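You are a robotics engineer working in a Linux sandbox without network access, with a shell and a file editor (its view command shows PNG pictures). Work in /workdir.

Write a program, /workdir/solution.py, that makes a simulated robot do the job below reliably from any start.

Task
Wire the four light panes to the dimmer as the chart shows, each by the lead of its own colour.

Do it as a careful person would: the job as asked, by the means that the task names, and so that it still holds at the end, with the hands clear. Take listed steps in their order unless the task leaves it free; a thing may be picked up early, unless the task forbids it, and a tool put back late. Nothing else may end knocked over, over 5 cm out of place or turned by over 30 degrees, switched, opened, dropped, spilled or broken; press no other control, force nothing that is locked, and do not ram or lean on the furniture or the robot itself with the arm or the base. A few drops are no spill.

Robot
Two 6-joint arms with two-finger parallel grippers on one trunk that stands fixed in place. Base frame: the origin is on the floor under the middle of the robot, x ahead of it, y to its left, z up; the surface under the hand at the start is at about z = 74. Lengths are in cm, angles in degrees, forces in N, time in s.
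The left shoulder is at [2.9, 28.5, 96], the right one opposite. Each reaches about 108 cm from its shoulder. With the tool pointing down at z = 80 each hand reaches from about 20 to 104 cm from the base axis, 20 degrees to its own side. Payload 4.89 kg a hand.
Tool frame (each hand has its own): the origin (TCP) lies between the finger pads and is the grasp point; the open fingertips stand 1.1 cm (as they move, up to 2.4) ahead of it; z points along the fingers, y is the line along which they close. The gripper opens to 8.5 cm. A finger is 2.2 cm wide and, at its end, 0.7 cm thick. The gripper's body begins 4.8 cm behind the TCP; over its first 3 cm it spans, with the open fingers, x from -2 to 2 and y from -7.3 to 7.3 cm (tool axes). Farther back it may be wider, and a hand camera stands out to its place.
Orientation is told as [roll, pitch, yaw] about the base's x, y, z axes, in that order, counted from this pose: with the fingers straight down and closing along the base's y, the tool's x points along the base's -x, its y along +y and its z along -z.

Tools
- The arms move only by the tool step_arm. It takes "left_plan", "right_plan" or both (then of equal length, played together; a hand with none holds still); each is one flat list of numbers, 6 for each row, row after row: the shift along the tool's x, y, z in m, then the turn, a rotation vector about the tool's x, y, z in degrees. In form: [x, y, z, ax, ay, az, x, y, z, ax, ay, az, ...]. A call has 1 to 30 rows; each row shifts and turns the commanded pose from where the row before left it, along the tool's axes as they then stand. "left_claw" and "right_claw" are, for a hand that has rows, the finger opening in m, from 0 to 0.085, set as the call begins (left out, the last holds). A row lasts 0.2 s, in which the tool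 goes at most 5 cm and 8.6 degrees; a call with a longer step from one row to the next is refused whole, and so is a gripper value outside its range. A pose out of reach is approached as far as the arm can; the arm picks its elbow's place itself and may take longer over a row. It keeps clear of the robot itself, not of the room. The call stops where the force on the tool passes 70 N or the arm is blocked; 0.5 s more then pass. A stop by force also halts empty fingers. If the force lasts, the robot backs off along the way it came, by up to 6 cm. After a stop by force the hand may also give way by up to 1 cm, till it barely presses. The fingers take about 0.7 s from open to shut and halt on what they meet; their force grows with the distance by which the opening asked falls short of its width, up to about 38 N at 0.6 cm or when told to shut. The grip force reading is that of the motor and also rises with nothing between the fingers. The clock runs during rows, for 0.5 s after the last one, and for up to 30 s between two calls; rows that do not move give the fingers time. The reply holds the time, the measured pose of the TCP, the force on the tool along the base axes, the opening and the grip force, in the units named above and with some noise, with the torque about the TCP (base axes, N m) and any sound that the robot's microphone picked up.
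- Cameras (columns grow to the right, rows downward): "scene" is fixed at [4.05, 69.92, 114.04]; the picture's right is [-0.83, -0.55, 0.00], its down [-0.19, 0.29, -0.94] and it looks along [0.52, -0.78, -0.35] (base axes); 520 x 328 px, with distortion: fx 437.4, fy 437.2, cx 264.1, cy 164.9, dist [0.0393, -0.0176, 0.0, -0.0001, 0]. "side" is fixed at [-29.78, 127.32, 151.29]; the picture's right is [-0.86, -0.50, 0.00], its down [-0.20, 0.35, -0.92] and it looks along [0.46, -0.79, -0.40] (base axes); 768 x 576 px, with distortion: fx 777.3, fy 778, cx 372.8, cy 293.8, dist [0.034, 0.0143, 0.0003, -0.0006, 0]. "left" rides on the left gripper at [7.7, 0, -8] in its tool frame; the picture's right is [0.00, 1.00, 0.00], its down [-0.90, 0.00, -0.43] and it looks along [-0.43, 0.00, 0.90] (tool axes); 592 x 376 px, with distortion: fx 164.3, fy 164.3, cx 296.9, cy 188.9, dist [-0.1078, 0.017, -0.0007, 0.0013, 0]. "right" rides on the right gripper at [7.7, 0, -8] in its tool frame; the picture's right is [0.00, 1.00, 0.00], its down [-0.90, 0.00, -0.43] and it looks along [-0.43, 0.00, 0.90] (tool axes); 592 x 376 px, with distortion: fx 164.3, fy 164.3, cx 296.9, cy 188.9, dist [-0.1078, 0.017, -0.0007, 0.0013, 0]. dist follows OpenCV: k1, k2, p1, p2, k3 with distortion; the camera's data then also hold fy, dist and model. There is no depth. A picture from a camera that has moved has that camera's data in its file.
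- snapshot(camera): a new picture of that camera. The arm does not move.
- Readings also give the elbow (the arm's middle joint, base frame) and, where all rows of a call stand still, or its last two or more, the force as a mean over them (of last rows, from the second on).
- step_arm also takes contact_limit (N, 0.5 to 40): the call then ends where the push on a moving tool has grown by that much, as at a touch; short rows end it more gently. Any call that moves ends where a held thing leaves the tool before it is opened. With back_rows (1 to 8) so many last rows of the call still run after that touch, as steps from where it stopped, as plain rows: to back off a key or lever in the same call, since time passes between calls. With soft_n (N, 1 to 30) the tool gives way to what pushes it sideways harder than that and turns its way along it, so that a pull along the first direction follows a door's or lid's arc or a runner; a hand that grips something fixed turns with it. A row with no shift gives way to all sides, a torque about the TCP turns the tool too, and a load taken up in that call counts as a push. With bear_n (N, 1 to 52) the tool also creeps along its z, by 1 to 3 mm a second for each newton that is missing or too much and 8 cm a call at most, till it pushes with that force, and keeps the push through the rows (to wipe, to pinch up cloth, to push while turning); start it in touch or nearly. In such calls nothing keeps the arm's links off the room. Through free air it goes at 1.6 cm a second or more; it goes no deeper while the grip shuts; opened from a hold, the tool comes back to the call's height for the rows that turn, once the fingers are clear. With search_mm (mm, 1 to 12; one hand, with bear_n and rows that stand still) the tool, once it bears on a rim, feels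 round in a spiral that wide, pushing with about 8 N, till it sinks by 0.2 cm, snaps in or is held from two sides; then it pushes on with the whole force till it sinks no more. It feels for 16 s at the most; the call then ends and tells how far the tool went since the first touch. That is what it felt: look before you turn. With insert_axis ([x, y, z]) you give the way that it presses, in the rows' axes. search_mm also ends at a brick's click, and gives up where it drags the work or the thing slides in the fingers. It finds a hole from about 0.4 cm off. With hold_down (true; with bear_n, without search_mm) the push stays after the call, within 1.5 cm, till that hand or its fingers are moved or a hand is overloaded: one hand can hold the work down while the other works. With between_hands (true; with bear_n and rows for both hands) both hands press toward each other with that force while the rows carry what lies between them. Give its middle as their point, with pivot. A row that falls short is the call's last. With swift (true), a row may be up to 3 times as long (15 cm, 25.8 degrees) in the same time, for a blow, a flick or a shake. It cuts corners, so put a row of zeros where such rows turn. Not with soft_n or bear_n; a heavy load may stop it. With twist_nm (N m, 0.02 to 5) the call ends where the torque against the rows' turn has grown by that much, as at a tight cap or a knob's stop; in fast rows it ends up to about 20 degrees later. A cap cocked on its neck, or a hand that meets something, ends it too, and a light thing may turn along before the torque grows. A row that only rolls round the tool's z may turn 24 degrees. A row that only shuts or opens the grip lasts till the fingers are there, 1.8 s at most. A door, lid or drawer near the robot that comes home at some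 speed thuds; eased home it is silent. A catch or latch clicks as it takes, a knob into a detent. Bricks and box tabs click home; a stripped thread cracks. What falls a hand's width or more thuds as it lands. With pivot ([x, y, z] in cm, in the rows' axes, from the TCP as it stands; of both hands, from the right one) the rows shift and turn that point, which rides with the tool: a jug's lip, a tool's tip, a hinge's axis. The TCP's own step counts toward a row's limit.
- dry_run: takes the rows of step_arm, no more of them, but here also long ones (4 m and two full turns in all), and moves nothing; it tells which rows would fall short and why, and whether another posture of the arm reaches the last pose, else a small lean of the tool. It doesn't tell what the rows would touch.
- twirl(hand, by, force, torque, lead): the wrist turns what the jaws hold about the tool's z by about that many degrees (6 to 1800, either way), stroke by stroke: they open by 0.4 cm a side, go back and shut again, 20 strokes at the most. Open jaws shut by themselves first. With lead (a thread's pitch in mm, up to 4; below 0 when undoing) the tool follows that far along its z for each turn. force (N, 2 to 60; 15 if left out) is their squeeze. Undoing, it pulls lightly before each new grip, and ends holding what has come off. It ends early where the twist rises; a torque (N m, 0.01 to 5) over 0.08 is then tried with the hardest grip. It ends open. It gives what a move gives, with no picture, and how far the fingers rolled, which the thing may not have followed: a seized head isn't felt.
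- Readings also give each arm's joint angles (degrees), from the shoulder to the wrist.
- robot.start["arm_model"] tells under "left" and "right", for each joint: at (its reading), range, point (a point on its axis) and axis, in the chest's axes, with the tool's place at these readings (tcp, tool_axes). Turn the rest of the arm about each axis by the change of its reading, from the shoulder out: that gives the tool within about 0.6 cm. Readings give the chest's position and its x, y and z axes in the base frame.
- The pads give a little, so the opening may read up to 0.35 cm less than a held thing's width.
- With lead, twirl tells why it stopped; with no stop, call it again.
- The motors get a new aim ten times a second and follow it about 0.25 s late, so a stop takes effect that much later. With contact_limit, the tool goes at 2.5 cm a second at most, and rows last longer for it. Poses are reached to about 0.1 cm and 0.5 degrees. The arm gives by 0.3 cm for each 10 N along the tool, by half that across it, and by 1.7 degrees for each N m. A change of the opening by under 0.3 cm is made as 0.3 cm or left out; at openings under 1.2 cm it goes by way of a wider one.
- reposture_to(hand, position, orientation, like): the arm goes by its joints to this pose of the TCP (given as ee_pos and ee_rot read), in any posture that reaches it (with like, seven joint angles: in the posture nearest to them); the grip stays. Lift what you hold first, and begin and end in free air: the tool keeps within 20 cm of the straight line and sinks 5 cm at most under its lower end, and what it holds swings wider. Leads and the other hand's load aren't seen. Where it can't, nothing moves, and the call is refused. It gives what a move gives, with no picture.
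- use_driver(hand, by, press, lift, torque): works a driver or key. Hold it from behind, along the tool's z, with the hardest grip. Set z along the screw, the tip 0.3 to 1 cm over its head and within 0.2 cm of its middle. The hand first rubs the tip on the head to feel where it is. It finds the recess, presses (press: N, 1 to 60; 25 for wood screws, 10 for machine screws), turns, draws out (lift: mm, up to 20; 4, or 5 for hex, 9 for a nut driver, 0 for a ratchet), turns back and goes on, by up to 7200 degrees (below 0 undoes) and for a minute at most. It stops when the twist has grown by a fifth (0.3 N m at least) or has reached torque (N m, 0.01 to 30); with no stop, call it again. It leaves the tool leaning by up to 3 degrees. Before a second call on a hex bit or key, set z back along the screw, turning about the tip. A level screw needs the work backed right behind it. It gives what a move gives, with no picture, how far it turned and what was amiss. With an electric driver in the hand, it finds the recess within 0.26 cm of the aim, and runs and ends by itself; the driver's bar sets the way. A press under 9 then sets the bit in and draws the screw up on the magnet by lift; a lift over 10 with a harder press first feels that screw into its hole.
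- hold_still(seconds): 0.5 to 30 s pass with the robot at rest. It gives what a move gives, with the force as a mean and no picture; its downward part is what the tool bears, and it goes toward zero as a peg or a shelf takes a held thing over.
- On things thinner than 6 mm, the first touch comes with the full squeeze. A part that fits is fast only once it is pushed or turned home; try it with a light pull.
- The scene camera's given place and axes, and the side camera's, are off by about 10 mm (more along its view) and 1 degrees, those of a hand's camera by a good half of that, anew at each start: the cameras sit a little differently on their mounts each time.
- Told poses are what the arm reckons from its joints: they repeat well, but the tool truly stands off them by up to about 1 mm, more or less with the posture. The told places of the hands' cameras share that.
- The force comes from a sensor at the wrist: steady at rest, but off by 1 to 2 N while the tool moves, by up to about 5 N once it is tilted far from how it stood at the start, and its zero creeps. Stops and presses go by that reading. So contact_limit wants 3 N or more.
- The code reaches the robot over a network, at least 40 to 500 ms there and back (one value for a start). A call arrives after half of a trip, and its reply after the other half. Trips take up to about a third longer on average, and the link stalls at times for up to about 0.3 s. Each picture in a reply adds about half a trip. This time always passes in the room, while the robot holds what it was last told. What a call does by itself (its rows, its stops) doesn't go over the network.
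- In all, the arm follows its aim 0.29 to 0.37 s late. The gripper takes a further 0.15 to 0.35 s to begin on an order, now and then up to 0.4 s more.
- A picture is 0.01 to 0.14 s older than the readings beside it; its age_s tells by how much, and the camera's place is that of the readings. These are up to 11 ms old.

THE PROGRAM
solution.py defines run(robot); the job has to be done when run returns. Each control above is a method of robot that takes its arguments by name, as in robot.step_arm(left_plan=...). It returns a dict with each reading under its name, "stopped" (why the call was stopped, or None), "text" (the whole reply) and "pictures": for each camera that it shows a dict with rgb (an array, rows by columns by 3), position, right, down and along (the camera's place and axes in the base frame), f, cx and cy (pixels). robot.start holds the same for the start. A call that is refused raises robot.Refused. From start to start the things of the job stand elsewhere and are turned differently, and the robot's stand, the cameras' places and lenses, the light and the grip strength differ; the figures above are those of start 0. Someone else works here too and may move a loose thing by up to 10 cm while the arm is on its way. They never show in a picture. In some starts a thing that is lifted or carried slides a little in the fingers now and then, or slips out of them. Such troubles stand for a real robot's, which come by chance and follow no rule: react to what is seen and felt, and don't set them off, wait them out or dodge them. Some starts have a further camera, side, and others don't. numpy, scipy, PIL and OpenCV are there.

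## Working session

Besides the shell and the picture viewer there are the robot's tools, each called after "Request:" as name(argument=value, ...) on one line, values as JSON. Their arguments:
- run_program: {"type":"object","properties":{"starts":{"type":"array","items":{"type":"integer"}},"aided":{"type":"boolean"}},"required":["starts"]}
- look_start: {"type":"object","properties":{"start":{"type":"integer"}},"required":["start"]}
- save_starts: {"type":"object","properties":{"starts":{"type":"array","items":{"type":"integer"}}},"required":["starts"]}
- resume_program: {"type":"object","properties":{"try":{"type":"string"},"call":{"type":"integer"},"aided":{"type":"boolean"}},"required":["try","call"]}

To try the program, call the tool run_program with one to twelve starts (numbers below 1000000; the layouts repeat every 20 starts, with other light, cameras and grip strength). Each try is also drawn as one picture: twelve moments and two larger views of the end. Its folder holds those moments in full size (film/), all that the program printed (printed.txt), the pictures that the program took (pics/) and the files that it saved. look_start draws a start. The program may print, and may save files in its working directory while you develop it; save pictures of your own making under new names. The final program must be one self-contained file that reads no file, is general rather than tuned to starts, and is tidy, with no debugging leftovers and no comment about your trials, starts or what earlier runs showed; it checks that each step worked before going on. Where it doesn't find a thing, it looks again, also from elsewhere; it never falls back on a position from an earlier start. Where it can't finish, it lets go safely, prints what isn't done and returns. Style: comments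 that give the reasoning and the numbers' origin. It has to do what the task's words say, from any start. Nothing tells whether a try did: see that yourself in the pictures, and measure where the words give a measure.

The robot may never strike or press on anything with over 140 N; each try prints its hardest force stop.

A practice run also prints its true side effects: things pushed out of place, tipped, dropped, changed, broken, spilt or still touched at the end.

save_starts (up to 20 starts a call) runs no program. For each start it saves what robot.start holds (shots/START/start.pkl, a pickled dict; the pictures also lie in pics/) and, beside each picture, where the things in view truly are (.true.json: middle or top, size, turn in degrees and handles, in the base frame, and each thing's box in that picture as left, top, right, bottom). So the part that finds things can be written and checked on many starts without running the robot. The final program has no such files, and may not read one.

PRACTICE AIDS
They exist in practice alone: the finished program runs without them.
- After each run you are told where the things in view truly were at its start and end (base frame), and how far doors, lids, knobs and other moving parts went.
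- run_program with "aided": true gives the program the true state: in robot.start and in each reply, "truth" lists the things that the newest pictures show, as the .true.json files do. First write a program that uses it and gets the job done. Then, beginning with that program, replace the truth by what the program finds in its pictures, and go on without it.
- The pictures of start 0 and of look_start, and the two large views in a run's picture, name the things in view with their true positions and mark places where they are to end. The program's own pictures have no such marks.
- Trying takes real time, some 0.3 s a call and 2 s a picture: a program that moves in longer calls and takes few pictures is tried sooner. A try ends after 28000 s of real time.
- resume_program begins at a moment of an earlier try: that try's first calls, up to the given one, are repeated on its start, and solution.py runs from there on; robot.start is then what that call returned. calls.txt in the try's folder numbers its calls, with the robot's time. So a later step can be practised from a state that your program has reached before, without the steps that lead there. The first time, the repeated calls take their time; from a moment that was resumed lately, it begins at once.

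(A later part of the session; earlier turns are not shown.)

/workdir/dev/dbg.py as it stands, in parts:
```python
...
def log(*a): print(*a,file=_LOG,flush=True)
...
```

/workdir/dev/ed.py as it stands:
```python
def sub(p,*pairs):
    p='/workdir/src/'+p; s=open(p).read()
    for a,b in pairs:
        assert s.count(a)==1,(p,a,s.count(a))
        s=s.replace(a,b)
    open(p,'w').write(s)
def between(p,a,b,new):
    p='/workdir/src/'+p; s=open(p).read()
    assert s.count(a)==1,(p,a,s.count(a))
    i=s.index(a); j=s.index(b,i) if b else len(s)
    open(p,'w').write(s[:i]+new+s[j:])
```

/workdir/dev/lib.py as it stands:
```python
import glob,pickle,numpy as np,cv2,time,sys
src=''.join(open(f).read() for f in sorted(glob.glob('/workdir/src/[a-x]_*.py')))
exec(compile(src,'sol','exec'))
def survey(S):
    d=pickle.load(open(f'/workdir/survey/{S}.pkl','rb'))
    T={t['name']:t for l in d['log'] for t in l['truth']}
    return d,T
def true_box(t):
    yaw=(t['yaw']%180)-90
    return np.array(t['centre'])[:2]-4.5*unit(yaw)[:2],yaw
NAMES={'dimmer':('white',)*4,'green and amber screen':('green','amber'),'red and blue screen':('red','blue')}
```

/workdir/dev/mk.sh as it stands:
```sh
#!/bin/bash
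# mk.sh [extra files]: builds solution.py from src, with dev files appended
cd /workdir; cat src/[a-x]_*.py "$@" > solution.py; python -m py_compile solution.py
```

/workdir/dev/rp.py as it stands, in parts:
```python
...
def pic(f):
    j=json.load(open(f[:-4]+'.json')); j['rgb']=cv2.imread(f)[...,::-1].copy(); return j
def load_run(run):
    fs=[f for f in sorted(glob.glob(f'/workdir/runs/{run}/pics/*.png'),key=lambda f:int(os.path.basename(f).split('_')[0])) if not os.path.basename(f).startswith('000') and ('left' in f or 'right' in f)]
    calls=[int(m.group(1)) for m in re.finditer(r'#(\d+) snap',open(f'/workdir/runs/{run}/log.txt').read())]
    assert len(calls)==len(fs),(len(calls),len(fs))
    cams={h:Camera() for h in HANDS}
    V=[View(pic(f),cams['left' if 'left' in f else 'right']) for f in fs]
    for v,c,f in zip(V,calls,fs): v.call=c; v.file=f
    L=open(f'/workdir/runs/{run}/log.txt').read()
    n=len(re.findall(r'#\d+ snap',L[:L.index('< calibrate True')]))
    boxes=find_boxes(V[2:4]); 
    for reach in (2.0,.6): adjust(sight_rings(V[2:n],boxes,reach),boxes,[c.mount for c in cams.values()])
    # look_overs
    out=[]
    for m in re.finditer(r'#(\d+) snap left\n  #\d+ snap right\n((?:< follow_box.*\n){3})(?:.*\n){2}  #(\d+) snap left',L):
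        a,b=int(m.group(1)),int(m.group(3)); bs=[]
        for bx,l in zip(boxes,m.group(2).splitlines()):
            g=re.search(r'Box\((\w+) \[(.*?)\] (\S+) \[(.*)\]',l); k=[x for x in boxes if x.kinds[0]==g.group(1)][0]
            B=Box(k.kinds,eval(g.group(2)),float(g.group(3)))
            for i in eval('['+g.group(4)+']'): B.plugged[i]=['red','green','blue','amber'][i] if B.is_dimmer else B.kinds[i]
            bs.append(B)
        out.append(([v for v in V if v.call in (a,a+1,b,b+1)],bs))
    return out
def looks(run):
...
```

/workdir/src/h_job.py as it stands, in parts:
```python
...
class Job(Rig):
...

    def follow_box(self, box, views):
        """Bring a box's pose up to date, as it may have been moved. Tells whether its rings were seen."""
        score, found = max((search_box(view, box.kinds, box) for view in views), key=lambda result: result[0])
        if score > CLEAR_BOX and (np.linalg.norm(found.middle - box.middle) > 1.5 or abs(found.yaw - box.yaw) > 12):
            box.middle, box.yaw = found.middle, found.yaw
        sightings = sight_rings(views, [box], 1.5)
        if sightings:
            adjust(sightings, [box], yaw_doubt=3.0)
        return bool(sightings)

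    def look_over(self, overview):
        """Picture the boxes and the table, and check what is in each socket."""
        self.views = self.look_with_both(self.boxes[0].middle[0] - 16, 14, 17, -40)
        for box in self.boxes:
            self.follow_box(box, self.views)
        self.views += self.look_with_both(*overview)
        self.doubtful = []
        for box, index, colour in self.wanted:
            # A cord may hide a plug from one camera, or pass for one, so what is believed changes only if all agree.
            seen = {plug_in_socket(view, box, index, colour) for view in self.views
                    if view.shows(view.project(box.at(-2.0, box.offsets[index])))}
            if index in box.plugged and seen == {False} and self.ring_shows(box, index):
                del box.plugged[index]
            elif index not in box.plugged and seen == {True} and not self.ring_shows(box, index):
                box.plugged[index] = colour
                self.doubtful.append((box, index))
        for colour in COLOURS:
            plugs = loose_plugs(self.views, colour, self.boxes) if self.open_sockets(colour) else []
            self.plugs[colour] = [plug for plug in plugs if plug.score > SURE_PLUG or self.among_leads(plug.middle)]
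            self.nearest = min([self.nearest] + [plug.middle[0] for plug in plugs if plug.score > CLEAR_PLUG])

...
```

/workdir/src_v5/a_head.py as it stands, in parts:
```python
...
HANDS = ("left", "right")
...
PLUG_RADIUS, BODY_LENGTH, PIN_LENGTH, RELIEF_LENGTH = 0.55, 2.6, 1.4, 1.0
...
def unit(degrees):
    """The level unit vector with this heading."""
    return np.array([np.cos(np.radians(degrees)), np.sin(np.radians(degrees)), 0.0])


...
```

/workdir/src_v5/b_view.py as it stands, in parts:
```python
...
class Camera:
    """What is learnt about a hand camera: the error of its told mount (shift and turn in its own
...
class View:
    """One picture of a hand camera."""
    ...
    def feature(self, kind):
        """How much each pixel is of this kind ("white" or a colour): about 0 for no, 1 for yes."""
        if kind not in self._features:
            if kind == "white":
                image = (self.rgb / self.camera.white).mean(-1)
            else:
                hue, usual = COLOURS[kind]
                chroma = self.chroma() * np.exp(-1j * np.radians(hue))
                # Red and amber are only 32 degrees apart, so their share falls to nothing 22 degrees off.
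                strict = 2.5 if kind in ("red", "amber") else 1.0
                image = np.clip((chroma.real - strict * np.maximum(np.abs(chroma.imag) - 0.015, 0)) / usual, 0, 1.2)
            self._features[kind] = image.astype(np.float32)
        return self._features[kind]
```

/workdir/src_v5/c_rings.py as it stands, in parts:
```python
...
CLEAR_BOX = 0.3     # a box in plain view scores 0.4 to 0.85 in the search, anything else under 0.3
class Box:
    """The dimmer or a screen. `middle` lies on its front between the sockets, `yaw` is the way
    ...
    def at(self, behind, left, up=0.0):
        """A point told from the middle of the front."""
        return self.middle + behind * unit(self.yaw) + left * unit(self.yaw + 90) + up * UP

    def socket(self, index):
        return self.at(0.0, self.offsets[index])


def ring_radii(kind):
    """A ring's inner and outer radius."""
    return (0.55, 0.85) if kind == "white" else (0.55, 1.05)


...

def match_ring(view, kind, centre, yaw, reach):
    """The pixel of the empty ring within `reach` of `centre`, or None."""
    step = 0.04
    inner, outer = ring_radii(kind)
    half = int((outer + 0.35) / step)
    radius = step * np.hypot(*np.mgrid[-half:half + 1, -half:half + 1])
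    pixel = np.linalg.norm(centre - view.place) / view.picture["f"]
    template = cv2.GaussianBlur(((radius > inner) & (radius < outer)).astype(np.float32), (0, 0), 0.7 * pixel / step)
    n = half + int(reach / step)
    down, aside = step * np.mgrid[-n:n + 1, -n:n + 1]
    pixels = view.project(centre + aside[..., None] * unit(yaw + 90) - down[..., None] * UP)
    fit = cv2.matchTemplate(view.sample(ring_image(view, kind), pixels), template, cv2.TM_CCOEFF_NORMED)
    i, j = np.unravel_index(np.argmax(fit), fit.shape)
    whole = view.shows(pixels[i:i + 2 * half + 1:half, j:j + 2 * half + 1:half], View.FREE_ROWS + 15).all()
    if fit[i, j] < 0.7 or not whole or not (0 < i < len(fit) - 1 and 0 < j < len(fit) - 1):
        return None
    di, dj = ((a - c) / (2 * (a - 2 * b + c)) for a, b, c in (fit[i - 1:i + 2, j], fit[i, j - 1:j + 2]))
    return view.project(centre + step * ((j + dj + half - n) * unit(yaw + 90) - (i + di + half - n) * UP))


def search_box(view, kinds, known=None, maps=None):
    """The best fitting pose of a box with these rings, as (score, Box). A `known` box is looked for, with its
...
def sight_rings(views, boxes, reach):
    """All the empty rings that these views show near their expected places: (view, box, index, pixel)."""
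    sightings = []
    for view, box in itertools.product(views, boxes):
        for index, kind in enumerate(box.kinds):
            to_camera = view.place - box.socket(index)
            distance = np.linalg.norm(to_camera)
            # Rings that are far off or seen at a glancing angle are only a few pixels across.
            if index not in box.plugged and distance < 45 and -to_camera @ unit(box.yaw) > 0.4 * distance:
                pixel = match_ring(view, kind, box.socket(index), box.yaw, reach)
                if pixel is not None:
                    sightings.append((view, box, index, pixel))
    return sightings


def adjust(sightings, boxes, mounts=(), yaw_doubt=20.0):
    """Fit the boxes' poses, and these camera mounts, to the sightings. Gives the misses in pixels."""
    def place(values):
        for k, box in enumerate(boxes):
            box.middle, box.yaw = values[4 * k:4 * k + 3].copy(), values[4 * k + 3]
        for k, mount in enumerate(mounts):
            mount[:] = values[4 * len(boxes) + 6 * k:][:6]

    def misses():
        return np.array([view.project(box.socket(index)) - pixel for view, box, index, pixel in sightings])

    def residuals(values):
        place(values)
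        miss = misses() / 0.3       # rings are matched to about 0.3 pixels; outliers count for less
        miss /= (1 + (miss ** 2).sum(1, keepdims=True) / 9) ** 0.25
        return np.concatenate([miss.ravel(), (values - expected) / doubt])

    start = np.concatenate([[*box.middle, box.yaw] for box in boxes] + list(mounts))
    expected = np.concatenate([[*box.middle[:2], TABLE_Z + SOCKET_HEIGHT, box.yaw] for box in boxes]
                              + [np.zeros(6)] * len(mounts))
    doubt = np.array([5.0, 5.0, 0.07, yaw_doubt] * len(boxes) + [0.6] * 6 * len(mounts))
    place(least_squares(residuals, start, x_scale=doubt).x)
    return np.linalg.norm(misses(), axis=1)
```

```bash
cd /workdir; sed -i "s/^    img=ring_image(view, kind) if .*/    img=ring_image(view, kind)/" dev/t23.py; python dev/t23.py 030_start41 030_start44 030_start46 030_start48 030_start49 030_start50 030_start55 030_start58 | head -4
```

```text
white 442 fit pct [0.3  0.49 0.57 0.64 0.71]
  > 0.6 158 aside [-0.04 -0.04  0.    0.08  0.12] down [0.04 0.08 0.12 0.12 0.18]
  > 0.7 33 aside [0.   0.   0.04 0.08 0.15] down [0.05 0.08 0.12 0.15 0.19]
col 375 fit pct [0.92 0.95 0.96 0.97 0.98]
```

```bash
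cd /workdir; PYTHONPATH=dev python - <<'E'
from ed import sub, between
sub('b_view.py',("image = (self.rgb / self.camera.white).mean(-1)","image = (self.rgb / self.camera.white).min(-1)"))
between('c_rings.py','def match_ring(','    n = half + int(reach / step)','''def match_ring(view, kind, centre, yaw, reach, plugged=False):
    """The pixel of the ring within `reach` of `centre`, empty or with a plug in it, or None."""
    step = 0.04
    inner, outer = ring_radii(kind)
    half = int((outer + 0.35) / step)
    down, aside = step * np.mgrid[-half:half + 1, -half:half + 1]
    shape = (np.hypot(down, aside) > inner) & (np.hypot(down, aside) < outer)
    sight = centre - view.place
    if plugged:
        # The plug's body hides a band of the front. It is dark beside a white ring, and of a piece with a coloured one.
        slant = np.array([-sight[2], sight @ unit(yaw + 90)]) / (sight @ unit(yaw))
        out = np.clip((down * slant[0] + aside * slant[1]) / (slant @ slant), 0, BODY_LENGTH)
        shape[np.hypot(down - out * slant[0], aside - out * slant[1]) < PLUG_RADIUS] = kind != "white"
    pixel = np.linalg.norm(sight) / view.picture["f"]
    template = cv2.GaussianBlur(shape.astype(np.float32), (0, 0), 0.7 * pixel / step)
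''')
sub('c_rings.py',
('''"""All the empty rings that these views show''','''"""All the rings that these views show'''),
("""            if index not in box.plugged and distance < 45 and -to_camera @ unit(box.yaw) > 0.4 * distance:
                pixel = match_ring(view, kind, box.socket(index), box.yaw, reach)
""","""            if distance < 45 and -to_camera @ unit(box.yaw) > 0.4 * distance:
                pixel = match_ring(view, kind, box.socket(index), box.yaw, reach, index in box.plugged)
"""),
("""        miss = misses() / 0.3       # rings are matched to about 0.3 pixels; outliers count for less
        miss /= (1 + (miss ** 2).sum(1, keepdims=True) / 9) ** 0.25
""","""        miss = misses() / scatter
        miss /= (1 + (miss ** 2).sum(1, keepdims=True) / 9) ** 0.25     # outliers count for less
"""),
("""    start = np.concatenate([[*box.middle, box.yaw] for box in boxes] + list(mounts))
""","""    # An empty ring is matched to about 0.3 pixels, one with a plug in it five times less well.
    scatter = np.array([[1.5 if index in box.plugged else 0.3] for _, box, index, _ in sightings])
    start = np.concatenate([[*box.middle, box.yaw] for box in boxes] + list(mounts))
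"""),
)
between('h_job.py','    def follow_box(','    def look_over(','''    def follow_box(self, box, views):
        """Bring a box's pose up to date, as it may have been moved. Tells whether its rings were seen."""
        sightings = sight_rings(views, [box], 1.5)
        score, found = max((search_box(view, box.kinds, box) for view in views), key=lambda result: result[0])
        found.plugged = box.plugged
        # The search is coarse, so it is heeded only if more rings show where it puts the box.
        if score > CLEAR_BOX and len(sight_rings(views, [found], 1.5)) > len(sightings):
            box.middle, box.yaw = found.middle, found.yaw
            sightings = sight_rings(views, [box], 1.5)
        if sightings:
            adjust(sightings, [box], yaw_doubt=3.0)
        return bool(sightings)

''')
E
cat > dev/t24.py <<'E'
# follow_box on saved looks: from the last pose, and from displaced poses
exec(open('/workdir/dev/rp.py').read())
from multiprocessing import Pool
def one(run):
    rng=np.random.default_rng(1); out=[]
    L=list(looks(run))
    for k,(views,boxes,truth) in enumerate(L):
        for n,b in enumerate(boxes):
            ref=L[k][1][n] if run!='030_start74' or n or k<15 else L[14][1][0]
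            for mode in (0,1):
                c=Box(b.kinds,ref.middle.copy(),ref.yaw); c.plugged=dict(b.plugged)
                if mode:
                    c.middle=c.middle+rng.uniform(2,10)*unit(rng.uniform(0,360)); c.yaw+=rng.uniform(-20,20)
                ok=Job.follow_box(None,c,views[:2])
                e1=(np.linalg.norm(c.middle-ref.middle),abs(c.yaw-ref.yaw))
                if mode: Job.follow_box(None,c,views[:2])
                out.append((run,k,n,len(b.plugged),mode,ok,*e1,np.linalg.norm(c.middle-ref.middle),abs(c.yaw-ref.yaw)))
    return out
if __name__=='__main__':
    cv2.setNumThreads(1)
    R=sum(Pool(8).map(one,sys.argv[1:]),[])
    for mode in (0,1):
        for dim in (1,0):
            for p in range(5):
                q=[r for r in R if r[4]==mode and (r[2]==0)==dim and r[3]==p]
                if q:
                    a=np.array([r[5:] for r in q],float)
                    print(mode,'dimmer' if dim else 'screen',p,len(q),'seen',a[:,0].mean().round(2),'pos',np.percentile(a[:,1],[50,90,100]).round(2),'yaw',np.percentile(a[:,2],[50,90,100]).round(1),'| again',np.percentile(a[:,3],[50,90,100]).round(2),np.percentile(a[:,4],[50,90,100]).round(1))
    for r in R:
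        if r[4]==0 and (r[6]>.4 or r[7]>2.5): print(r)
E
nproc; time OMP_NUM_THREADS=1 python dev/t24.py 030_start41 030_start44 030_start46 030_start48 030_start49 030_start50 030_start55 030_start58 2>&1 | cut -c1-200
```

```text
2
0 dimmer 0 25 seen 1.0 pos [0. 0. 0.] yaw [0. 0. 0.] | again [0. 0. 0.] [0. 0. 0.]
0 dimmer 1 26 seen 1.0 pos [0. 0. 0.] yaw [0. 0. 0.] | again [0. 0. 0.] [0. 0. 0.]
0 dimmer 2 48 seen 1.0 pos [0.01 0.02 0.02] yaw [0.1 0.2 0.2] | again [0.01 0.02 0.02] [0.1 0.2 0.2]
0 dimmer 3 21 seen 1.0 pos [0.02 0.04 0.05] yaw [0.4 0.6 0.7] | again [0.02 0.04 0.05] [0.4 0.6 0.7]
0 dimmer 4 9 seen 1.0 pos [0.1  0.13 0.17] yaw [0.2 0.4 0.5] | again [0.1  0.13 0.17] [0.2 0.4 0.5]
0 screen 0 64 seen 1.0 pos [0. 0. 0.] yaw [0.  0.  0.1] | again [0. 0. 0.] [0.  0.  0.1]
0 screen 1 106 seen 1.0 pos [0.03 0.08 0.16] yaw [0.2 0.8 1.6] | again [0.03 0.08 0.16] [0.2 0.8 1.6]
0 screen 2 88 seen 1.0 pos [0.13 0.3  1.32] yaw [0.2 0.8 2. ] | again [0.13 0.3  1.32] [0.2 0.8 2. ]
1 dimmer 0 25 seen 1.0 pos [0. 0. 0.] yaw [0. 0. 0.] | again [0. 0. 0.] [0. 0. 0.]
1 dimmer 1 26 seen 1.0 pos [0. 0. 0.] yaw [0.  0.  0.1] | again [0. 0. 0.] [0. 0. 0.]
1 dimmer 2 48 seen 1.0 pos [0.01 0.03 0.03] yaw [0.2 0.4 0.4] | again [0.01 0.02 0.02] [0.2 0.2 0.2]
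1 dimmer 3 21 seen 1.0 pos [0.04 0.06 0.07] yaw [0.5 1.5 2.1] | again [0.03 0.05 0.06] [0.5 0.9 1.4]
1 dimmer 4 9 seen 1.0 pos [0.12 0.14 0.18] yaw [0.9 1.1 1.5] | again [0.1  0.13 0.18] [0.4 0.8 0.9]
1 screen 0 64 seen 1.0 pos [0.   0.01 0.01] yaw [0.1 0.1 0.2] | again [0. 0. 0.] [0.  0.  0.1]
1 screen 1 106 seen 1.0 pos [0.1  0.22 0.44] yaw [1.3 2.6 4.9] | again [0.04 0.11 0.17] [0.4 1.2 2. ]
1 screen 2 88 seen 1.0 pos [0.13 0.29 1.33] yaw [1.2 2.8 6.1] | again [0.14 0.3  1.33] [0.8 2.  4.8]
('030_start41', 12, 1, 2, 0, True, np.float64(0.6081910876000137), np.float64(0.8464886696610843), np.float64(0.6081910876000137), np.float64(0.8464886696610843))
('030_start41', 13, 1, 2, 0, True, np.float64(0.6556179328102552), np.float64(0.798233666529601), np.float64(0.6556179328102552), np.float64(0.798233666529601))
('030_start49', 7, 2, 2, 0, True, np.float64(1.3203628394894678), np.float64(0.024072145689730373), np.float64(1.3203628394894678), np.float64(0.024072145689730373))
('030_start55', 11, 1, 2, 0, True, np.float64(0.514797323652651), np.float64(1.9725677331117932), np.float64(0.514797323652651), np.float64(1.9725677331117932))
('030_start55', 12, 1, 2, 0, True, np.float64(0.5072861774680757), np.float64(1.962735957891785), np.float64(0.5072861774680757), np.float64(1.962735957891785))
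('030_start55', 13, 1, 2, 0, True, np.float64(0.4853690439986242), np.float64(1.9314287561738785), np.float64(0.4853690439986242), np.float64(1.9314287561738785))
real	6m19.884s
user	11m59.368s
sys	0m22.113s
```

```bash
cd /workdir; cat > dev/t25.py <<'E'
exec(open('/workdir/dev/rp.py').read())
for run,k,n in (('030_start49',7,2),('030_start41',12,1),('030_start55',11,1)):
    views,boxes,truth=list(looks(run))[k]; b=boxes[n]
    t=[c for nm,c in truth if 'screen' in nm and b.kinds[0] in nm][:1]
    print(run,'ref',np.round(b.at(4.5,0)[:2],2),end=' '); Job.follow_box(None,b,views[:2]); print('new',np.round(b.at(4.5,0)[:2],2),'true',t)
E
python dev/t25.py
cat > dev/t26.py <<'E'
# the survey, replayed
exec(open('/workdir/dev/rp.py').read())
for run in sys.argv[1:]:
    fs=[f for f in sorted(glob.glob(f'/workdir/runs/{run}/pics/*.png'),key=lambda f:int(os.path.basename(f).split('_')[0])) if not os.path.basename(f).startswith('000') and ('left' in f or 'right' in f)]
    L=open(f'/workdir/runs/{run}/log.txt').read()
    n=len(re.findall(r'#\d+ snap',L[:L.index('< calibrate True')]))
    res=[]
    for mode in ('mean','min'):
        cams={h:Camera() for h in HANDS}
        V=[View(pic(f),cams['left' if 'left' in f else 'right']) for f in fs[:n]]
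        for v in V: v._features['white']=getattr(v.rgb/v.camera.white,mode)(-1).astype(np.float32)
        sc,d=max((search_box(v,('white',)*4) for v in V[2:4]),key=lambda r:r[0])
        bs=next(looks(run))[1]; boxes=[d]+bs[1:]
        for reach in (2.0,.6):
            s=sight_rings(V[2:n],boxes,reach); m=adjust(s,boxes,[c.mount for c in cams.values()])
        w=np.array([x[1].is_dimmer for x in s])
        res.append(f'{mode} score {sc:.2f} n {w.sum()} miss {np.percentile(m[w],80):.2f} {np.round(d.middle,2)} {d.yaw:.1f}')
    print(run,*res,sep=' | ')
E
python dev/t26.py $(ls runs | grep "^030\|^027")
```

```text
030_start49 ref [59.49 23.27] new [60.4  24.23] true [[60.6, 24.3, 83.9]]
030_start41 ref [ 60.25 -24.31] new [ 59.64 -24.3 ] true [[59.7, -24.2, 83.9]]
030_start55 ref [ 58.97 -24.59] new [ 58.48 -24.56] true [[58.6, -24.2, 83.9]]
027_start25 | mean score 0.45 n 28 miss 0.19 [5.651e+01 4.000e-02 7.824e+01] 0.2 | min score 0.45 n 28 miss 0.20 [5.651e+01 4.000e-02 7.824e+01] 0.2
027_start26 | mean score 0.53 n 33 miss 0.30 [57.72  0.63 78.27] -5.1 | min score 0.52 n 33 miss 0.30 [57.72  0.63 78.27] -5.1
027_start27 | mean score 0.43 n 34 miss 0.39 [54.73 -0.63 78.26] -5.1 | min score 0.42 n 34 miss 0.39 [54.73 -0.63 78.26] -5.1
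027_start28 | mean score 0.55 n 29 miss 0.36 [54.77  0.57 78.23] -10.9 | min score 0.55 n 29 miss 0.36 [54.77  0.57 78.23] -10.9
027_start30 | mean score 0.47 n 36 miss 0.24 [54.85 -0.8  78.26] 5.0 | min score 0.46 n 36 miss 0.24 [54.85 -0.8  78.26] 5.0
027_start31 | mean score 0.49 n 28 miss 0.21 [55.2  -5.12 78.25] 1.2 | min score 0.48 n 28 miss 0.21 [55.2  -5.12 78.25] 1.2
027_start32 | mean score 0.48 n 32 miss 0.33 [53.45  0.81 78.26] -6.0 | min score 0.46 n 32 miss 0.33 [53.45  0.81 78.26] -6.0
027_start34 | mean score 0.50 n 34 miss 0.25 [60.2  -0.11 78.24] 3.2 | min score 0.49 n 34 miss 0.25 [60.2  -0.11 78.24] 3.2
027_start36 | mean score 0.48 n 38 miss 0.39 [58.74  0.81 78.28] 2.9 | min score 0.48 n 38 miss 0.40 [58.74  0.82 78.28] 2.9
027_start37 | mean score 0.47 n 36 miss 0.36 [54.8   0.35 78.23] -10.7 | min score 0.46 n 36 miss 0.36 [54.8   0.35 78.23] -10.7
027_start38 | mean score 0.55 n 30 miss 0.31 [54.99  0.94 78.22] -9.6 | min score 0.54 n 30 miss 0.31 [54.99  0.94 78.22] -9.6
027_start39 | mean score 0.42 n 35 miss 0.35 [54.32 -5.66 78.27] 5.7 | min score 0.42 n 35 miss 0.35 [54.32 -5.66 78.27] 5.7
030_start14 | mean score 0.50 n 36 miss 0.45 [60.13 -0.28 78.22] 3.3 | min score 0.50 n 36 miss 0.45 [60.13 -0.28 78.22] 3.3
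030_start34 | mean score 0.50 n 34 miss 0.23 [60.18 -0.11 78.25] 3.3 | min score 0.49 n 34 miss 0.24 [60.18 -0.11 78.25] 3.3
030_start41 | mean score 0.50 n 34 miss 0.34 [55.36 -0.31 78.24] 1.3 | min score 0.49 n 34 miss 0.34 [55.36 -0.31 78.24] 1.3
030_start44 | mean score 0.48 n 30 miss 0.41 [56.03  0.52 78.3 ] 2.7 | min score 0.47 n 30 miss 0.41 [56.03  0.52 78.3 ] 2.7
030_start46 | mean score 0.48 n 28 miss 0.34 [57.7   0.75 78.26] -5.4 | min score 0.46 n 28 miss 0.34 [57.7   0.75 78.26] -5.4
030_start48 | mean score 0.56 n 38 miss 0.47 [54.73  0.45 78.24] -11.0 | min score 0.55 n 38 miss 0.47 [54.73  0.45 78.24] -11.0
030_start49 | mean score 0.52 n 41 miss 0.18 [55.22 -0.28 78.24] -0.6 | min score 0.51 n 41 miss 0.18 [55.22 -0.28 78.23] -0.6
030_start50 | mean score 0.50 n 34 miss 0.50 [54.81 -0.83 78.23] 5.1 | min score 0.49 n 34 miss 0.50 [54.81 -0.83 78.23] 5.1
030_start54 | mean score 0.48 n 32 miss 0.54 [60.19 -0.26 78.24] 3.4 | min score 0.48 n 32 miss 0.54 [60.19 -0.26 78.24] 3.4
030_start55 | mean score 0.45 n 34 miss 0.26 [54.16  0.26 78.25] -0.4 | min score 0.44 n 34 miss 0.26 [54.16  0.26 78.25] -0.4
030_start58 | mean score 0.49 n 36 miss 0.30 [54.93  0.82 78.29] -9.7 | min score 0.48 n 36 miss 0.30 [54.93  0.82 78.29] -9.7
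030_start74 | mean score 0.51 n 35 miss 0.30 [60.21 -0.19 78.25] 3.3 | min score 0.51 n 35 miss 0.30 [60.21 -0.19 78.25] 3.3
```

```bash
cd /workdir; dev/mk.sh dev/dbg.py; (cd dev; timeout 500 python mock.py 2>&1 | tail -5)
```

```text
15 ok12R ok12R ok12R ok0 ok0 ok0 ok0 ok0 13
16 ok12R ok12R ok12R ok0 ok0 ok0 ok0 ok0 15
17 ok12R ok12R ok0 ok12R ok0 ok0 ok0 ok0 14
18 ok0 ok12R ok12R ok12R ok0 ok0 ok0 ok0 14
19 ok12R ok12R ok12R ok0 ok0 ok0 ok0 ok0 18
```

Request:
run_program(starts=[54,74,94,114,49,44,45,47,42,43,51,52], aided=true)

```text
start 54: the program ran to its end; ended at 1595 s after 702 calls; force stops 0; side effects: none; picture: runs/031_start54/film.png
truly, at the start (base frame, cm): green lead middle [50.9, -23.6, 74.2]; green plug middle [42.8, -11.5, 74.5], turned 71.0 degrees; green plug middle [47.2, -9.5, 74.5], turned 27.0 degrees; amber lead middle [38.3, 15.4, 74.2]; amber plug middle [35.7, 1.1, 74.5], turned 12.0 degrees; amber plug middle [40.5, 1.0, 74.5], turned 4.0 degrees; red lead middle [50.5, 15.6, 74.2]; red plug middle [50.1, 1.1, 74.5], turned 27.0 degrees; red plug middle [54.9, 1.7, 74.5], turned 14.0 degrees; blue lead middle [34.0, -28.9, 74.2]; blue plug middle [32.8, -14.4, 74.5], turned 147.0 degrees; blue plug middle [37.6, -14.8, 74.5], turned -1.0 degrees; red and blue screen middle [60.3, -23.2, 84.0], turned -86.0 degrees; dimmer middle [64.7, 0.0, 77.3], turned -87.0 degrees; green and amber screen middle [65.3, 23.9, 83.9], turned -88.0 degrees; wiring chart middle [82.0, -3.5, 91.3], turned -84.0 degrees
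truly, at the end (base frame, cm): green lead middle [44.1, 13.5, 76.1]; green plug middle [59.3, 28.7, 78.2], turned 170.0 degrees; green plug middle [24.8, 8.5, 70.0], turned -160.0 degrees; amber lead middle [47.9, 7.2, 76.1]; amber plug middle [59.4, -7.2, 78.2], turned 98.0 degrees; amber plug middle [59.9, 18.5, 78.2], turned -97.0 degrees; red lead middle [43.9, -5.2, 75.6]; red plug middle [54.2, -18.5, 78.2], turned 98.0 degrees; red plug middle [58.6, 6.5, 78.2], turned 95.0 degrees; blue lead middle [44.5, -15.2, 75.9]; blue plug middle [59.1, -2.6, 78.2], turned 92.0 degrees; blue plug middle [55.0, -28.7, 78.2], turned 78.0 degrees
Giving up: no plug was found that can be taken
Not done: the green lead in dimmer socket 2.
calls 702 real 1440

start 74: the program ran to its end; ended at 1815 s after 870 calls; force stops 0; side effects: none; picture: runs/031_start74/film.png
truly, at the start (base frame, cm): green lead middle [50.9, -23.6, 74.2]; green plug middle [42.8, -11.5, 74.5], turned 71.0 degrees; green plug middle [47.2, -9.5, 74.5], turned 27.0 degrees; amber lead middle [38.3, 15.4, 74.2]; amber plug middle [35.7, 1.1, 74.5], turned 12.0 degrees; amber plug middle [40.5, 1.0, 74.5], turned 4.0 degrees; red lead middle [50.5, 15.6, 74.2]; red plug middle [50.1, 1.1, 74.5], turned 27.0 degrees; red plug middle [54.9, 1.7, 74.5], turned 14.0 degrees; blue lead middle [34.0, -28.9, 74.2]; blue plug middle [32.8, -14.4, 74.5], turned 147.0 degrees; blue plug middle [37.6, -14.8, 74.5], turned -1.0 degrees; red and blue screen middle [60.3, -23.2, 84.0], turned -86.0 degrees; green and amber screen middle [65.3, 23.9, 83.9], turned -88.0 degrees; wiring chart middle [82.0, -3.5, 91.3], turned -84.0 degrees; dimmer middle [64.7, 0.0, 77.3], turned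 -87.0 degrees
truly, at the end (base frame, cm): green lead middle [35.5, 24.4, 72.3]; green plug middle [57.9, 28.0, 78.2], turned -85.0 degrees; green plug middle [26.2, 24.1, 53.5], turned 109.0 degrees; amber lead middle [46.6, 4.9, 75.7]; amber plug middle [59.4, -7.2, 78.2], turned 94.0 degrees; amber plug middle [59.4, 17.9, 78.2], turned 125.0 degrees; red lead middle [44.0, -4.1, 75.7]; red plug middle [54.2, -18.3, 78.2], turned 105.0 degrees; red plug middle [58.5, 6.5, 78.2], turned 95.0 degrees; blue lead middle [44.4, -15.0, 75.9]; blue plug middle [59.2, -2.6, 78.2], turned 86.0 degrees; blue plug middle [54.9, -28.4, 78.2], turned -84.0 degrees
#461 carry: a cord holds the hand back
#500 carry: a cord holds the hand back
#539 carry: a cord holds the hand back
#578 carry: a cord holds the hand back
#618 carry: a cord holds the hand back
#657 carry: a cord holds the hand back
#696 carry: a cord holds the hand back
#735 carry: a cord holds the hand back
#773 take: the fingers shut to 0.0 cm, which is not the plug's width
#810 carry: a cord holds the hand back
#848 take: the fingers shut to 0.0 cm, which is not the plug's width
Giving up: no plug was found that can be taken
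Not done: the green lead in dimmer socket 2.
calls 870 real 1598

start 94: the program ran to its end; ended at 2073 s after 852 calls; force stops 0; side effects: none; picture: runs/031_start94/film.png
truly, at the start (base frame, cm): green lead middle [50.9, -23.6, 74.2]; green plug middle [42.8, -11.5, 74.5], turned 71.0 degrees; green plug middle [47.2, -9.5, 74.5], turned 27.0 degrees; amber lead middle [38.3, 15.4, 74.2]; amber plug middle [35.7, 1.1, 74.5], turned 12.0 degrees; amber plug middle [40.5, 1.0, 74.5], turned 4.0 degrees; red lead middle [50.5, 15.6, 74.2]; red plug middle [50.1, 1.1, 74.5], turned 27.0 degrees; red plug middle [54.9, 1.7, 74.5], turned 14.0 degrees; blue lead middle [34.0, -28.9, 74.2]; blue plug middle [32.8, -14.4, 74.5], turned 147.0 degrees; blue plug middle [37.6, -14.8, 74.5], turned -1.0 degrees; red and blue screen middle [60.3, -23.2, 84.0], turned -86.0 degrees; green and amber screen middle [65.3, 23.9, 83.9], turned -88.0 degrees; wiring chart middle [82.0, -3.5, 91.3], turned -84.0 degrees; brass thumb nut middle [60.0, 43.0, 74.7], turned 90.0 degrees
truly, at the end (base frame, cm): green lead middle [35.8, 23.6, 72.8]; green plug middle [58.3, 28.2, 78.2], turned -86.0 degrees; green plug middle [25.9, 22.7, 54.5], turned 127.0 degrees; amber lead middle [46.7, 5.2, 75.7]; amber plug middle [59.4, -7.2, 78.2], turned 94.0 degrees; amber plug middle [59.5, 18.0, 78.2], turned 105.0 degrees; red lead middle [44.1, -5.0, 75.8]; red plug middle [54.3, -18.6, 78.2], turned 99.0 degrees; red plug middle [58.6, 6.6, 78.2], turned 96.0 degrees; blue lead middle [44.6, -15.2, 75.9]; blue plug middle [59.2, -2.6, 78.2], turned 91.0 degrees; blue plug middle [55.0, -28.8, 78.2], turned -81.0 degrees
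#443 carry: a cord holds the hand back
#482 carry: a cord holds the hand back
#521 carry: a cord holds the hand back
#559 take: the fingers shut to 0.08 cm, which is not the plug's width
#596 carry: a cord holds the hand back
#635 carry: a cord holds the hand back
#674 carry: a cord holds the hand back
#713 carry: a cord holds the hand back
#752 carry: a cord holds the hand back
#792 carry: a cord holds the hand back
#830 take: the fingers shut to 0.0 cm, which is not the plug's width
Giving up: no plug was found that can be taken
Not done: the green lead in dimmer socket 2.
calls 852 real 1672

start 114: the program ran to its end; ended at 1307 s after 607 calls; force stops 0; side effects: none; picture: runs/031_start114/film.png
truly, at the start (base frame, cm): green lead middle [50.9, -23.6, 74.2]; green plug middle [42.8, -11.5, 74.5], turned 71.0 degrees; green plug middle [47.2, -9.5, 74.5], turned 27.0 degrees; amber lead middle [38.3, 15.4, 74.2]; amber plug middle [35.7, 1.1, 74.5], turned 12.0 degrees; amber plug middle [40.5, 1.0, 74.5], turned 4.0 degrees; red lead middle [50.5, 15.6, 74.2]; red plug middle [50.1, 1.1, 74.5], turned 27.0 degrees; red plug middle [54.9, 1.7, 74.5], turned 14.0 degrees; blue lead middle [34.0, -28.9, 74.2]; blue plug middle [32.8, -14.4, 74.5], turned 147.0 degrees; blue plug middle [37.6, -14.8, 74.5], turned -1.0 degrees; red and blue screen middle [60.3, -23.2, 84.0], turned -86.0 degrees; wiring chart middle [82.0, -3.5, 91.3], turned -84.0 degrees; dimmer middle [64.7, 0.0, 77.3], turned -87.0 degrees; green and amber screen middle [65.3, 23.9, 83.9], turned -88.0 degrees
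truly, at the end (base frame, cm): green lead middle [46.6, 15.1, 75.9]; green plug middle [59.5, 28.7, 78.2], turned 100.0 degrees; green plug middle [58.8, 1.9, 78.2], turned -85.0 degrees; amber lead middle [48.8, 5.6, 76.0]; amber plug middle [59.8, 18.5, 78.2], turned -105.0 degrees; amber plug middle [59.4, -7.2, 78.2], turned -90.0 degrees; red lead middle [44.3, -6.0, 75.5]; red plug middle [55.1, -18.8, 78.2], turned -93.0 degrees; red plug middle [58.6, 6.5, 78.2], turned 95.0 degrees; blue lead middle [45.0, -15.7, 75.8]; blue plug middle [59.2, -2.6, 78.2], turned 89.0 degrees; blue plug middle [55.9, -29.0, 78.2], turned 85.0 degrees
#291 carry: a cord holds the hand back
#371 carry: a cord holds the hand back
All four panes are wired as the chart shows.
calls 607 real 1357

start 49: the program ran to its end; ended at 996 s after 439 calls; force stops 0; side effects: none; picture: runs/031_start49/film.png
truly, at the start (base frame, cm): green lead middle [45.4, -21.9, 74.2]; green plug middle [42.7, -7.5, 74.5], turned 146.0 degrees; green plug middle [47.5, -7.4, 74.5], turned 5.0 degrees; amber lead middle [28.0, 23.8, 74.3]; amber plug middle [28.0, 8.6, 74.5], turned 12.0 degrees; amber plug middle [31.0, 10.7, 74.5], turned -172.0 degrees; red lead middle [34.6, 17.3, 74.2]; red plug middle [38.8, 3.4, 74.5], turned 28.0 degrees; red plug middle [43.1, 5.4, 74.5], turned 32.0 degrees; blue lead middle [23.1, -15.2, 72.9]; blue plug middle [26.9, -1.2, 74.5], turned -28.0 degrees; blue plug middle [31.1, -3.7, 74.5], turned -27.0 degrees; red and blue screen middle [56.2, -23.2, 83.9], turned -83.0 degrees; green and amber screen middle [59.7, 23.3, 83.9], turned -93.0 degrees; lantern roof middle [72.5, 44.5, 75.6], turned -90.0 degrees; brass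 thumb nut middle [60.5, 40.0, 74.7], turned 90.0 degrees
truly, at the end (base frame, cm): green lead middle [41.6, 15.4, 75.8]; green plug middle [54.2, 28.6, 78.2], turned 72.0 degrees; green plug middle [54.1, 2.0, 78.2], turned -88.0 degrees; amber lead middle [41.1, 6.0, 75.8]; amber plug middle [53.9, -7.2, 78.2], turned -97.0 degrees; amber plug middle [53.7, 18.5, 78.2], turned -102.0 degrees; red lead middle [39.7, -5.2, 75.5]; red plug middle [49.9, -18.8, 78.2], turned -96.0 degrees; red plug middle [54.1, 6.6, 78.2], turned 91.0 degrees; blue lead middle [40.2, -15.6, 75.8]; blue plug middle [54.1, -2.6, 78.2], turned 83.0 degrees; blue plug middle [51.2, -29.0, 78.2], turned -83.0 degrees
All four panes are wired as the chart shows.
calls 439 real 978

start 44: the program ran to its end; ended at 1253 s after 587 calls; force stops 0; side effects: none; picture: runs/031_start44/film.png
truly, at the start (base frame, cm): green lead middle [41.4, -29.3, 74.3]; green plug middle [42.1, -14.8, 74.5], turned -11.0 degrees; green plug middle [46.8, -15.7, 74.5], turned -7.0 degrees; amber lead middle [39.4, 14.3, 74.2]; amber plug middle [29.8, 3.5, 74.5], turned -6.0 degrees; amber plug middle [33.7, 0.8, 74.5], turned -16.0 degrees; red lead middle [44.8, 19.6, 74.3]; red plug middle [40.0, 5.9, 74.6], turned -25.0 degrees; red plug middle [44.7, 5.0, 74.5], turned -7.0 degrees; blue lead middle [39.2, -31.8, 74.4]; blue plug middle [33.0, -18.5, 74.5], turned 38.0 degrees; blue plug middle [37.7, -17.5, 74.6], turned 10.0 degrees; red and blue screen middle [57.1, -23.5, 83.9], turned -103.0 degrees; green and amber screen middle [57.7, 23.7, 83.9], turned -84.0 degrees; dimmer middle [60.5, 0.7, 77.3], turned -87.0 degrees; wiring chart middle [80.7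, 0.0, 91.3], turned -101.0 degrees
truly, at the end (base frame, cm): green lead middle [46.7, 10.2, 75.7]; green plug middle [51.5, 28.2, 78.2], turned -80.0 degrees; green plug middle [54.8, 2.8, 78.2], turned -88.0 degrees; amber lead middle [49.7, 5.1, 76.8]; amber plug middle [52.7, 18.0, 78.2], turned -86.0 degrees; amber plug middle [55.1, -6.3, 78.2], turned -88.0 degrees; red lead middle [44.0, -3.4, 75.8]; red plug middle [52.7, -17.2, 78.2], turned 79.0 degrees; red plug middle [54.8, 7.4, 78.2], turned 98.0 degrees; blue lead middle [42.6, -11.6, 76.1]; blue plug middle [54.9, -1.8, 78.2], turned 102.0 degrees; blue plug middle [50.4, -27.1, 78.2], turned -104.0 degrees
#147 take: the fingers shut to 0.72 cm, which is not the plug's width
#383 carry: a cord holds the hand back
All four panes are wired as the chart shows.
calls 587 real 1504

start 45: the program ran to its end; ended at 1257 s after 582 calls; force stops 0; side effects: none; picture: runs/031_start45/film.png
truly, at the start (base frame, cm): green lead middle [45.7, -25.3, 74.2]; green plug middle [38.9, -13.3, 74.5], turned -164.0 degrees; green plug middle [42.8, -10.6, 74.5], turned 36.0 degrees; amber lead middle [41.0, 15.0, 74.2]; amber plug middle [31.6, 3.9, 74.5], turned -18.0 degrees; amber plug middle [35.7, 1.5, 74.5], turned -26.0 degrees; red lead middle [52.3, 21.6, 74.2]; red plug middle [49.2, 7.3, 74.5], turned 47.0 degrees; red plug middle [54.0, 7.1, 74.5], turned 0.0 degrees; blue lead middle [23.8, -25.9, 73.9]; blue plug middle [25.8, -11.5, 74.5], turned -18.0 degrees; blue plug middle [30.4, -13.0, 74.5], turned -18.0 degrees; red and blue screen middle [58.4, -23.4, 83.9], turned -88.0 degrees; green and amber screen middle [56.1, 24.9, 84.0], turned -67.0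 degrees; wiring chart middle [77.9, -9.4, 91.3], turned -89.0 degrees; dimmer middle [61.0, 0.0, 77.3], turned -90.0 degrees
truly, at the end (base frame, cm): green lead middle [42.4, 12.1, 76.2]; green plug middle [48.8, 27.5, 78.2], turned 111.0 degrees; green plug middle [55.3, 2.3, 78.2], turned -89.0 degrees; amber lead middle [41.2, 3.9, 75.7]; amber plug middle [55.3, -6.8, 78.2], turned 102.0 degrees; amber plug middle [52.5, 18.0, 78.2], turned 115.0 degrees; red lead middle [41.5, -5.0, 75.6]; red plug middle [52.6, -18.4, 78.2], turned -101.0 degrees; red plug middle [55.3, 6.9, 78.2], turned 91.0 degrees; blue lead middle [41.6, -15.0, 75.9]; blue plug middle [55.4, -2.3, 78.2], turned 90.0 degrees; blue plug middle [52.9, -28.6, 78.2], turned -88.0 degrees
All four panes are wired as the chart shows.
calls 582 real 1275

start 47: the program ran to its end; ended at 1160 s after 489 calls; force stops 0; side effects: none; picture: runs/031_start47/film.png
truly, at the start (base frame, cm): green lead middle [35.0, -25.4, 74.3]; green plug middle [39.4, -11.8, 74.5], turned 160.0 degrees; green plug middle [43.9, -13.5, 74.5], turned 145.0 degrees; amber lead middle [25.5, 28.4, 74.2]; amber plug middle [28.0, 14.0, 74.5], turned -161.0 degrees; amber plug middle [32.5, 15.7, 74.5], turned -161.0 degrees; red lead middle [52.7, 18.1, 74.2]; red plug middle [46.5, 5.0, 74.5], turned -2.0 degrees; red plug middle [51.1, 3.6, 74.5], turned -12.0 degrees; blue lead middle [33.3, -18.5, 74.2]; blue plug middle [30.8, -3.6, 74.5], turned 175.0 degrees; blue plug middle [35.5, -4.7, 74.5], turned 0.0 degrees; green and amber screen middle [57.0, 22.8, 84.0], turned -79.0 degrees; wiring chart middle [78.8, -8.1, 91.3], turned -79.0 degrees; red and blue screen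 middle [53.1, -23.7, 83.9], turned -91.0 degrees; brass thumb nut middle [60.5, 40.0, 74.7], turned 90.0 degrees
truly, at the end (base frame, cm): green lead middle [39.4, 12.9, 75.7]; green plug middle [50.9, 26.9, 78.2], turned 98.0 degrees; green plug middle [53.7, 1.8, 78.2], turned -93.0 degrees; amber lead middle [39.8, 4.6, 75.9]; amber plug middle [53.0, -7.4, 78.2], turned -102.0 degrees; amber plug middle [52.8, 16.9, 78.2], turned -84.0 degrees; red lead middle [38.6, -6.2, 75.7]; red plug middle [47.5, -18.6, 78.2], turned -104.0 degrees; red plug middle [54.1, 6.3, 78.2], turned 86.0 degrees; blue lead middle [38.8, -13.7, 76.0]; blue plug middle [53.3, -2.8, 78.2], turned -93.0 degrees; blue plug middle [47.3, -28.7, 78.2], turned 84.0 degrees
All four panes are wired as the chart shows.
calls 489 real 1127

start 42: the program ran to its end; ended at 1275 s after 571 calls; force stops 0; side effects: none; picture: runs/031_start42/film.png
truly, at the start (base frame, cm): green lead middle [43.0, -26.3, 74.3]; green plug middle [46.3, -12.1, 74.5], turned 158.0 degrees; green plug middle [50.7, -13.9, 74.5], turned 156.0 degrees; amber lead middle [37.0, 20.1, 74.3]; amber plug middle [28.5, 8.0, 74.5], turned 155.0 degrees; amber plug middle [33.2, 6.2, 74.5], turned 159.0 degrees; red lead middle [42.8, 15.1, 74.2]; red plug middle [40.5, 0.8, 74.5], turned 4.0 degrees; red plug middle [45.3, 0.7, 74.5], turned 10.0 degrees; blue lead middle [39.9, -23.7, 74.3]; blue plug middle [29.9, -13.0, 74.5], turned 34.0 degrees; blue plug middle [34.0, -10.4, 74.5], turned 34.0 degrees; red and blue screen middle [61.0, -24.0, 83.9], turned -90.0 degrees; green and amber screen middle [56.0, 24.8, 83.9], turned -100.0 degrees; brass thumb nut middle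 [60.5, 40.0, 74.7], turned 90.0 degrees; brass thumb nut middle [55.0, 43.0, 74.7], turned 90.0 degrees
truly, at the end (base frame, cm): green lead middle [39.4, 16.6, 75.5]; green plug middle [51.2, 30.8, 78.2], turned 79.0 degrees; green plug middle [51.9, 3.1, 78.2], turned -91.0 degrees; amber lead middle [38.4, 7.3, 75.8]; amber plug middle [51.6, -6.1, 78.2], turned -95.0 degrees; amber plug middle [49.5, 20.7, 78.2], turned -108.0 degrees; red lead middle [41.1, -6.0, 76.1]; red plug middle [55.3, -18.9, 78.2], turned 94.0 degrees; red plug middle [51.9, 7.7, 78.2], turned 91.0 degrees; blue lead middle [48.1, -17.4, 77.1]; blue plug middle [55.3, -29.1, 78.2], turned 90.0 degrees; blue plug middle [51.7, -1.5, 78.2], turned -92.0 degrees
#509 find_hole: the pin did not find the socket
All four panes are wired as the chart shows.
calls 571 real 1329

start 43: the program ran to its end; ended at 1129 s after 533 calls; force stops 0; side effects: none; picture: runs/031_start43/film.png
truly, at the start (base frame, cm): green lead middle [41.9, -18.9, 74.2]; green plug middle [40.2, -4.4, 74.5], turned 143.0 degrees; green plug middle [45.0, -4.6, 74.5], turned 2.0 degrees; amber lead middle [38.5, 22.4, 74.3]; amber plug middle [31.2, 9.6, 74.5], turned 151.0 degrees; amber plug middle [36.2, 8.2, 74.5], turned 162.0 degrees; red lead middle [46.1, 24.7, 74.2]; red plug middle [43.2, 10.6, 74.5], turned 3.0 degrees; red plug middle [47.9, 10.2, 74.5], turned 2.0 degrees; blue lead middle [31.6, -25.6, 74.2]; blue plug middle [31.0, -11.1, 74.5], turned 144.0 degrees; blue plug middle [35.8, -11.7, 74.5], turned -4.0 degrees; red and blue screen middle [58.2, -24.3, 83.9], turned -88.0 degrees; green and amber screen middle [57.7, 23.8, 83.9], turned -96.0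 degrees; brass thumb nut middle [60.5, 40.0, 74.7], turned 90.0 degrees; lantern roof middle [72.5, 44.5, 75.6], turned -90.0 degrees
truly, at the end (base frame, cm): green lead middle [40.8, 16.2, 76.0]; green plug middle [52.2, 29.2, 78.2], turned -91.0 degrees; green plug middle [52.9, 2.1, 78.2], turned -89.0 degrees; amber lead middle [44.8, 7.4, 76.3]; amber plug middle [52.6, -7.1, 78.2], turned -93.0 degrees; amber plug middle [51.4, 19.1, 78.2], turned -94.0 degrees; red lead middle [40.2, -6.3, 75.5]; red plug middle [52.4, -19.4, 78.2], turned 113.0 degrees; red plug middle [53.0, 6.6, 78.2], turned 92.0 degrees; blue lead middle [40.3, -16.1, 75.9]; blue plug middle [52.8, -2.5, 78.2], turned 76.0 degrees; blue plug middle [52.7, -29.6, 78.2], turned -84.0 degrees
#297 carry: a cord holds the hand back
#317 carry: a cord holds the hand back
All four panes are wired as the chart shows.
calls 533 real 1177

start 51: the program ran to its end; ended at 1195 s after 600 calls; force stops 0; side effects: none; picture: runs/031_start51/film.png
truly, at the start (base frame, cm): green lead middle [45.2, -20.3, 74.2]; green plug middle [39.6, -6.9, 74.6], turned -115.0 degrees; green plug middle [44.3, -5.7, 74.5], turned 27.0 degrees; amber lead middle [38.1, 22.2, 74.3]; amber plug middle [32.1, 8.6, 74.5], turned 163.0 degrees; amber plug middle [36.6, 8.1, 74.5], turned -10.0 degrees; red lead middle [41.7, 24.8, 74.4]; red plug middle [42.9, 10.6, 74.5], turned 4.0 degrees; red plug middle [48.2, 11.6, 74.5], turned 15.0 degrees; blue lead middle [39.6, -13.1, 74.3]; blue plug middle [29.4, -2.7, 74.5], turned -147.0 degrees; blue plug middle [33.2, 0.0, 74.5], turned -147.0 degrees; red and blue screen middle [55.6, -30.8, 83.9], turned -112.0 degrees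; green and amber screen middle [59.4, 18.4, 83.9], turned -93.0 degrees; wiring chart middle [78.3, -5.4, 91.3], turned -106.0 degrees; dimmer middle [59.7, -5.1, 77.3], turned -89.0 degrees
truly, at the end (base frame, cm): green lead middle [44.8, 5.5, 76.1]; green plug middle [54.5, 23.9, 78.2], turned -96.0 degrees; green plug middle [54.0, -2.9, 78.2], turned -87.0 degrees; amber lead middle [41.5, 1.2, 75.5]; amber plug middle [54.1, -12.1, 78.2], turned -119.0 degrees; amber plug middle [53.5, 13.7, 78.2], turned -118.0 degrees; red lead middle [44.2, -7.0, 76.0]; red plug middle [52.3, -23.9, 78.2], turned 71.0 degrees; red plug middle [53.8, 1.7, 78.2], turned -89.0 degrees; blue lead middle [43.4, -14.7, 76.2]; blue plug middle [54.1, -7.5, 78.2], turned 91.0 degrees; blue plug middle [48.4, -33.3, 78.2], turned -112.0 degrees; red and blue screen middle [55.6, -30.7, 83.9], turned -112.0 degrees
#155 take: the fingers did not get down to the plug
All four panes are wired as the chart shows.
calls 600 real 1442

start 52: the program ran to its end; ended at 1129 s after 530 calls; force stops 0; side effects: none; picture: runs/031_start52/film.png
truly, at the start (base frame, cm): green lead middle [48.4, -16.2, 74.2]; green plug middle [43.3, -3.5, 74.5], turned -164.0 degrees; green plug middle [47.6, -1.4, 74.5], turned 27.0 degrees; amber lead middle [32.8, 23.1, 74.2]; amber plug middle [27.7, 9.5, 74.5], turned 2.0 degrees; amber plug middle [32.4, 8.6, 74.5], turned -6.0 degrees; red lead middle [43.3, 29.5, 74.2]; red plug middle [43.7, 14.9, 74.5], turned 25.0 degrees; red plug middle [48.4, 15.8, 74.5], turned 17.0 degrees; blue lead middle [37.0, -18.2, 74.2]; blue plug middle [31.9, -4.6, 74.5], turned 163.0 degrees; blue plug middle [36.6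, -3.7, 74.5], turned 15.0 degrees; green and amber screen middle [59.4, 23.9, 83.9], turned -82.0 degrees; brass thumb nut middle [60.5, 40.0, 74.7], turned 90.0 degrees; lantern roof middle [72.5, 44.5, 75.6], turned -90.0 degrees; red and blue screen middle [56.7, -24.3, 83.9], turned -101.0 degrees
truly, at the end (base frame, cm): green lead middle [40.1, 15.7, 76.4]; green plug middle [52.5, 3.2, 78.2], turned -95.0 degrees; green plug middle [53.0, 28.2, 78.2], turned -83.0 degrees; amber lead middle [40.0, 7.4, 75.8]; amber plug middle [51.5, -6.0, 78.2], turned -99.0 degrees; amber plug middle [54.4, 18.1, 78.2], turned 108.0 degrees; red lead middle [40.1, -5.4, 75.7]; red plug middle [52.1, -18.0, 78.2], turned 83.0 degrees; red plug middle [53.0, 7.7, 78.2], turned 85.0 degrees; blue lead middle [40.6, -13.4, 76.3]; blue plug middle [52.0, -1.4, 78.2], turned 80.0 degrees; blue plug middle [50.1, -28.0, 78.2], turned 98.0 degrees
All four panes are wired as the chart shows.
calls 530 real 1205
```

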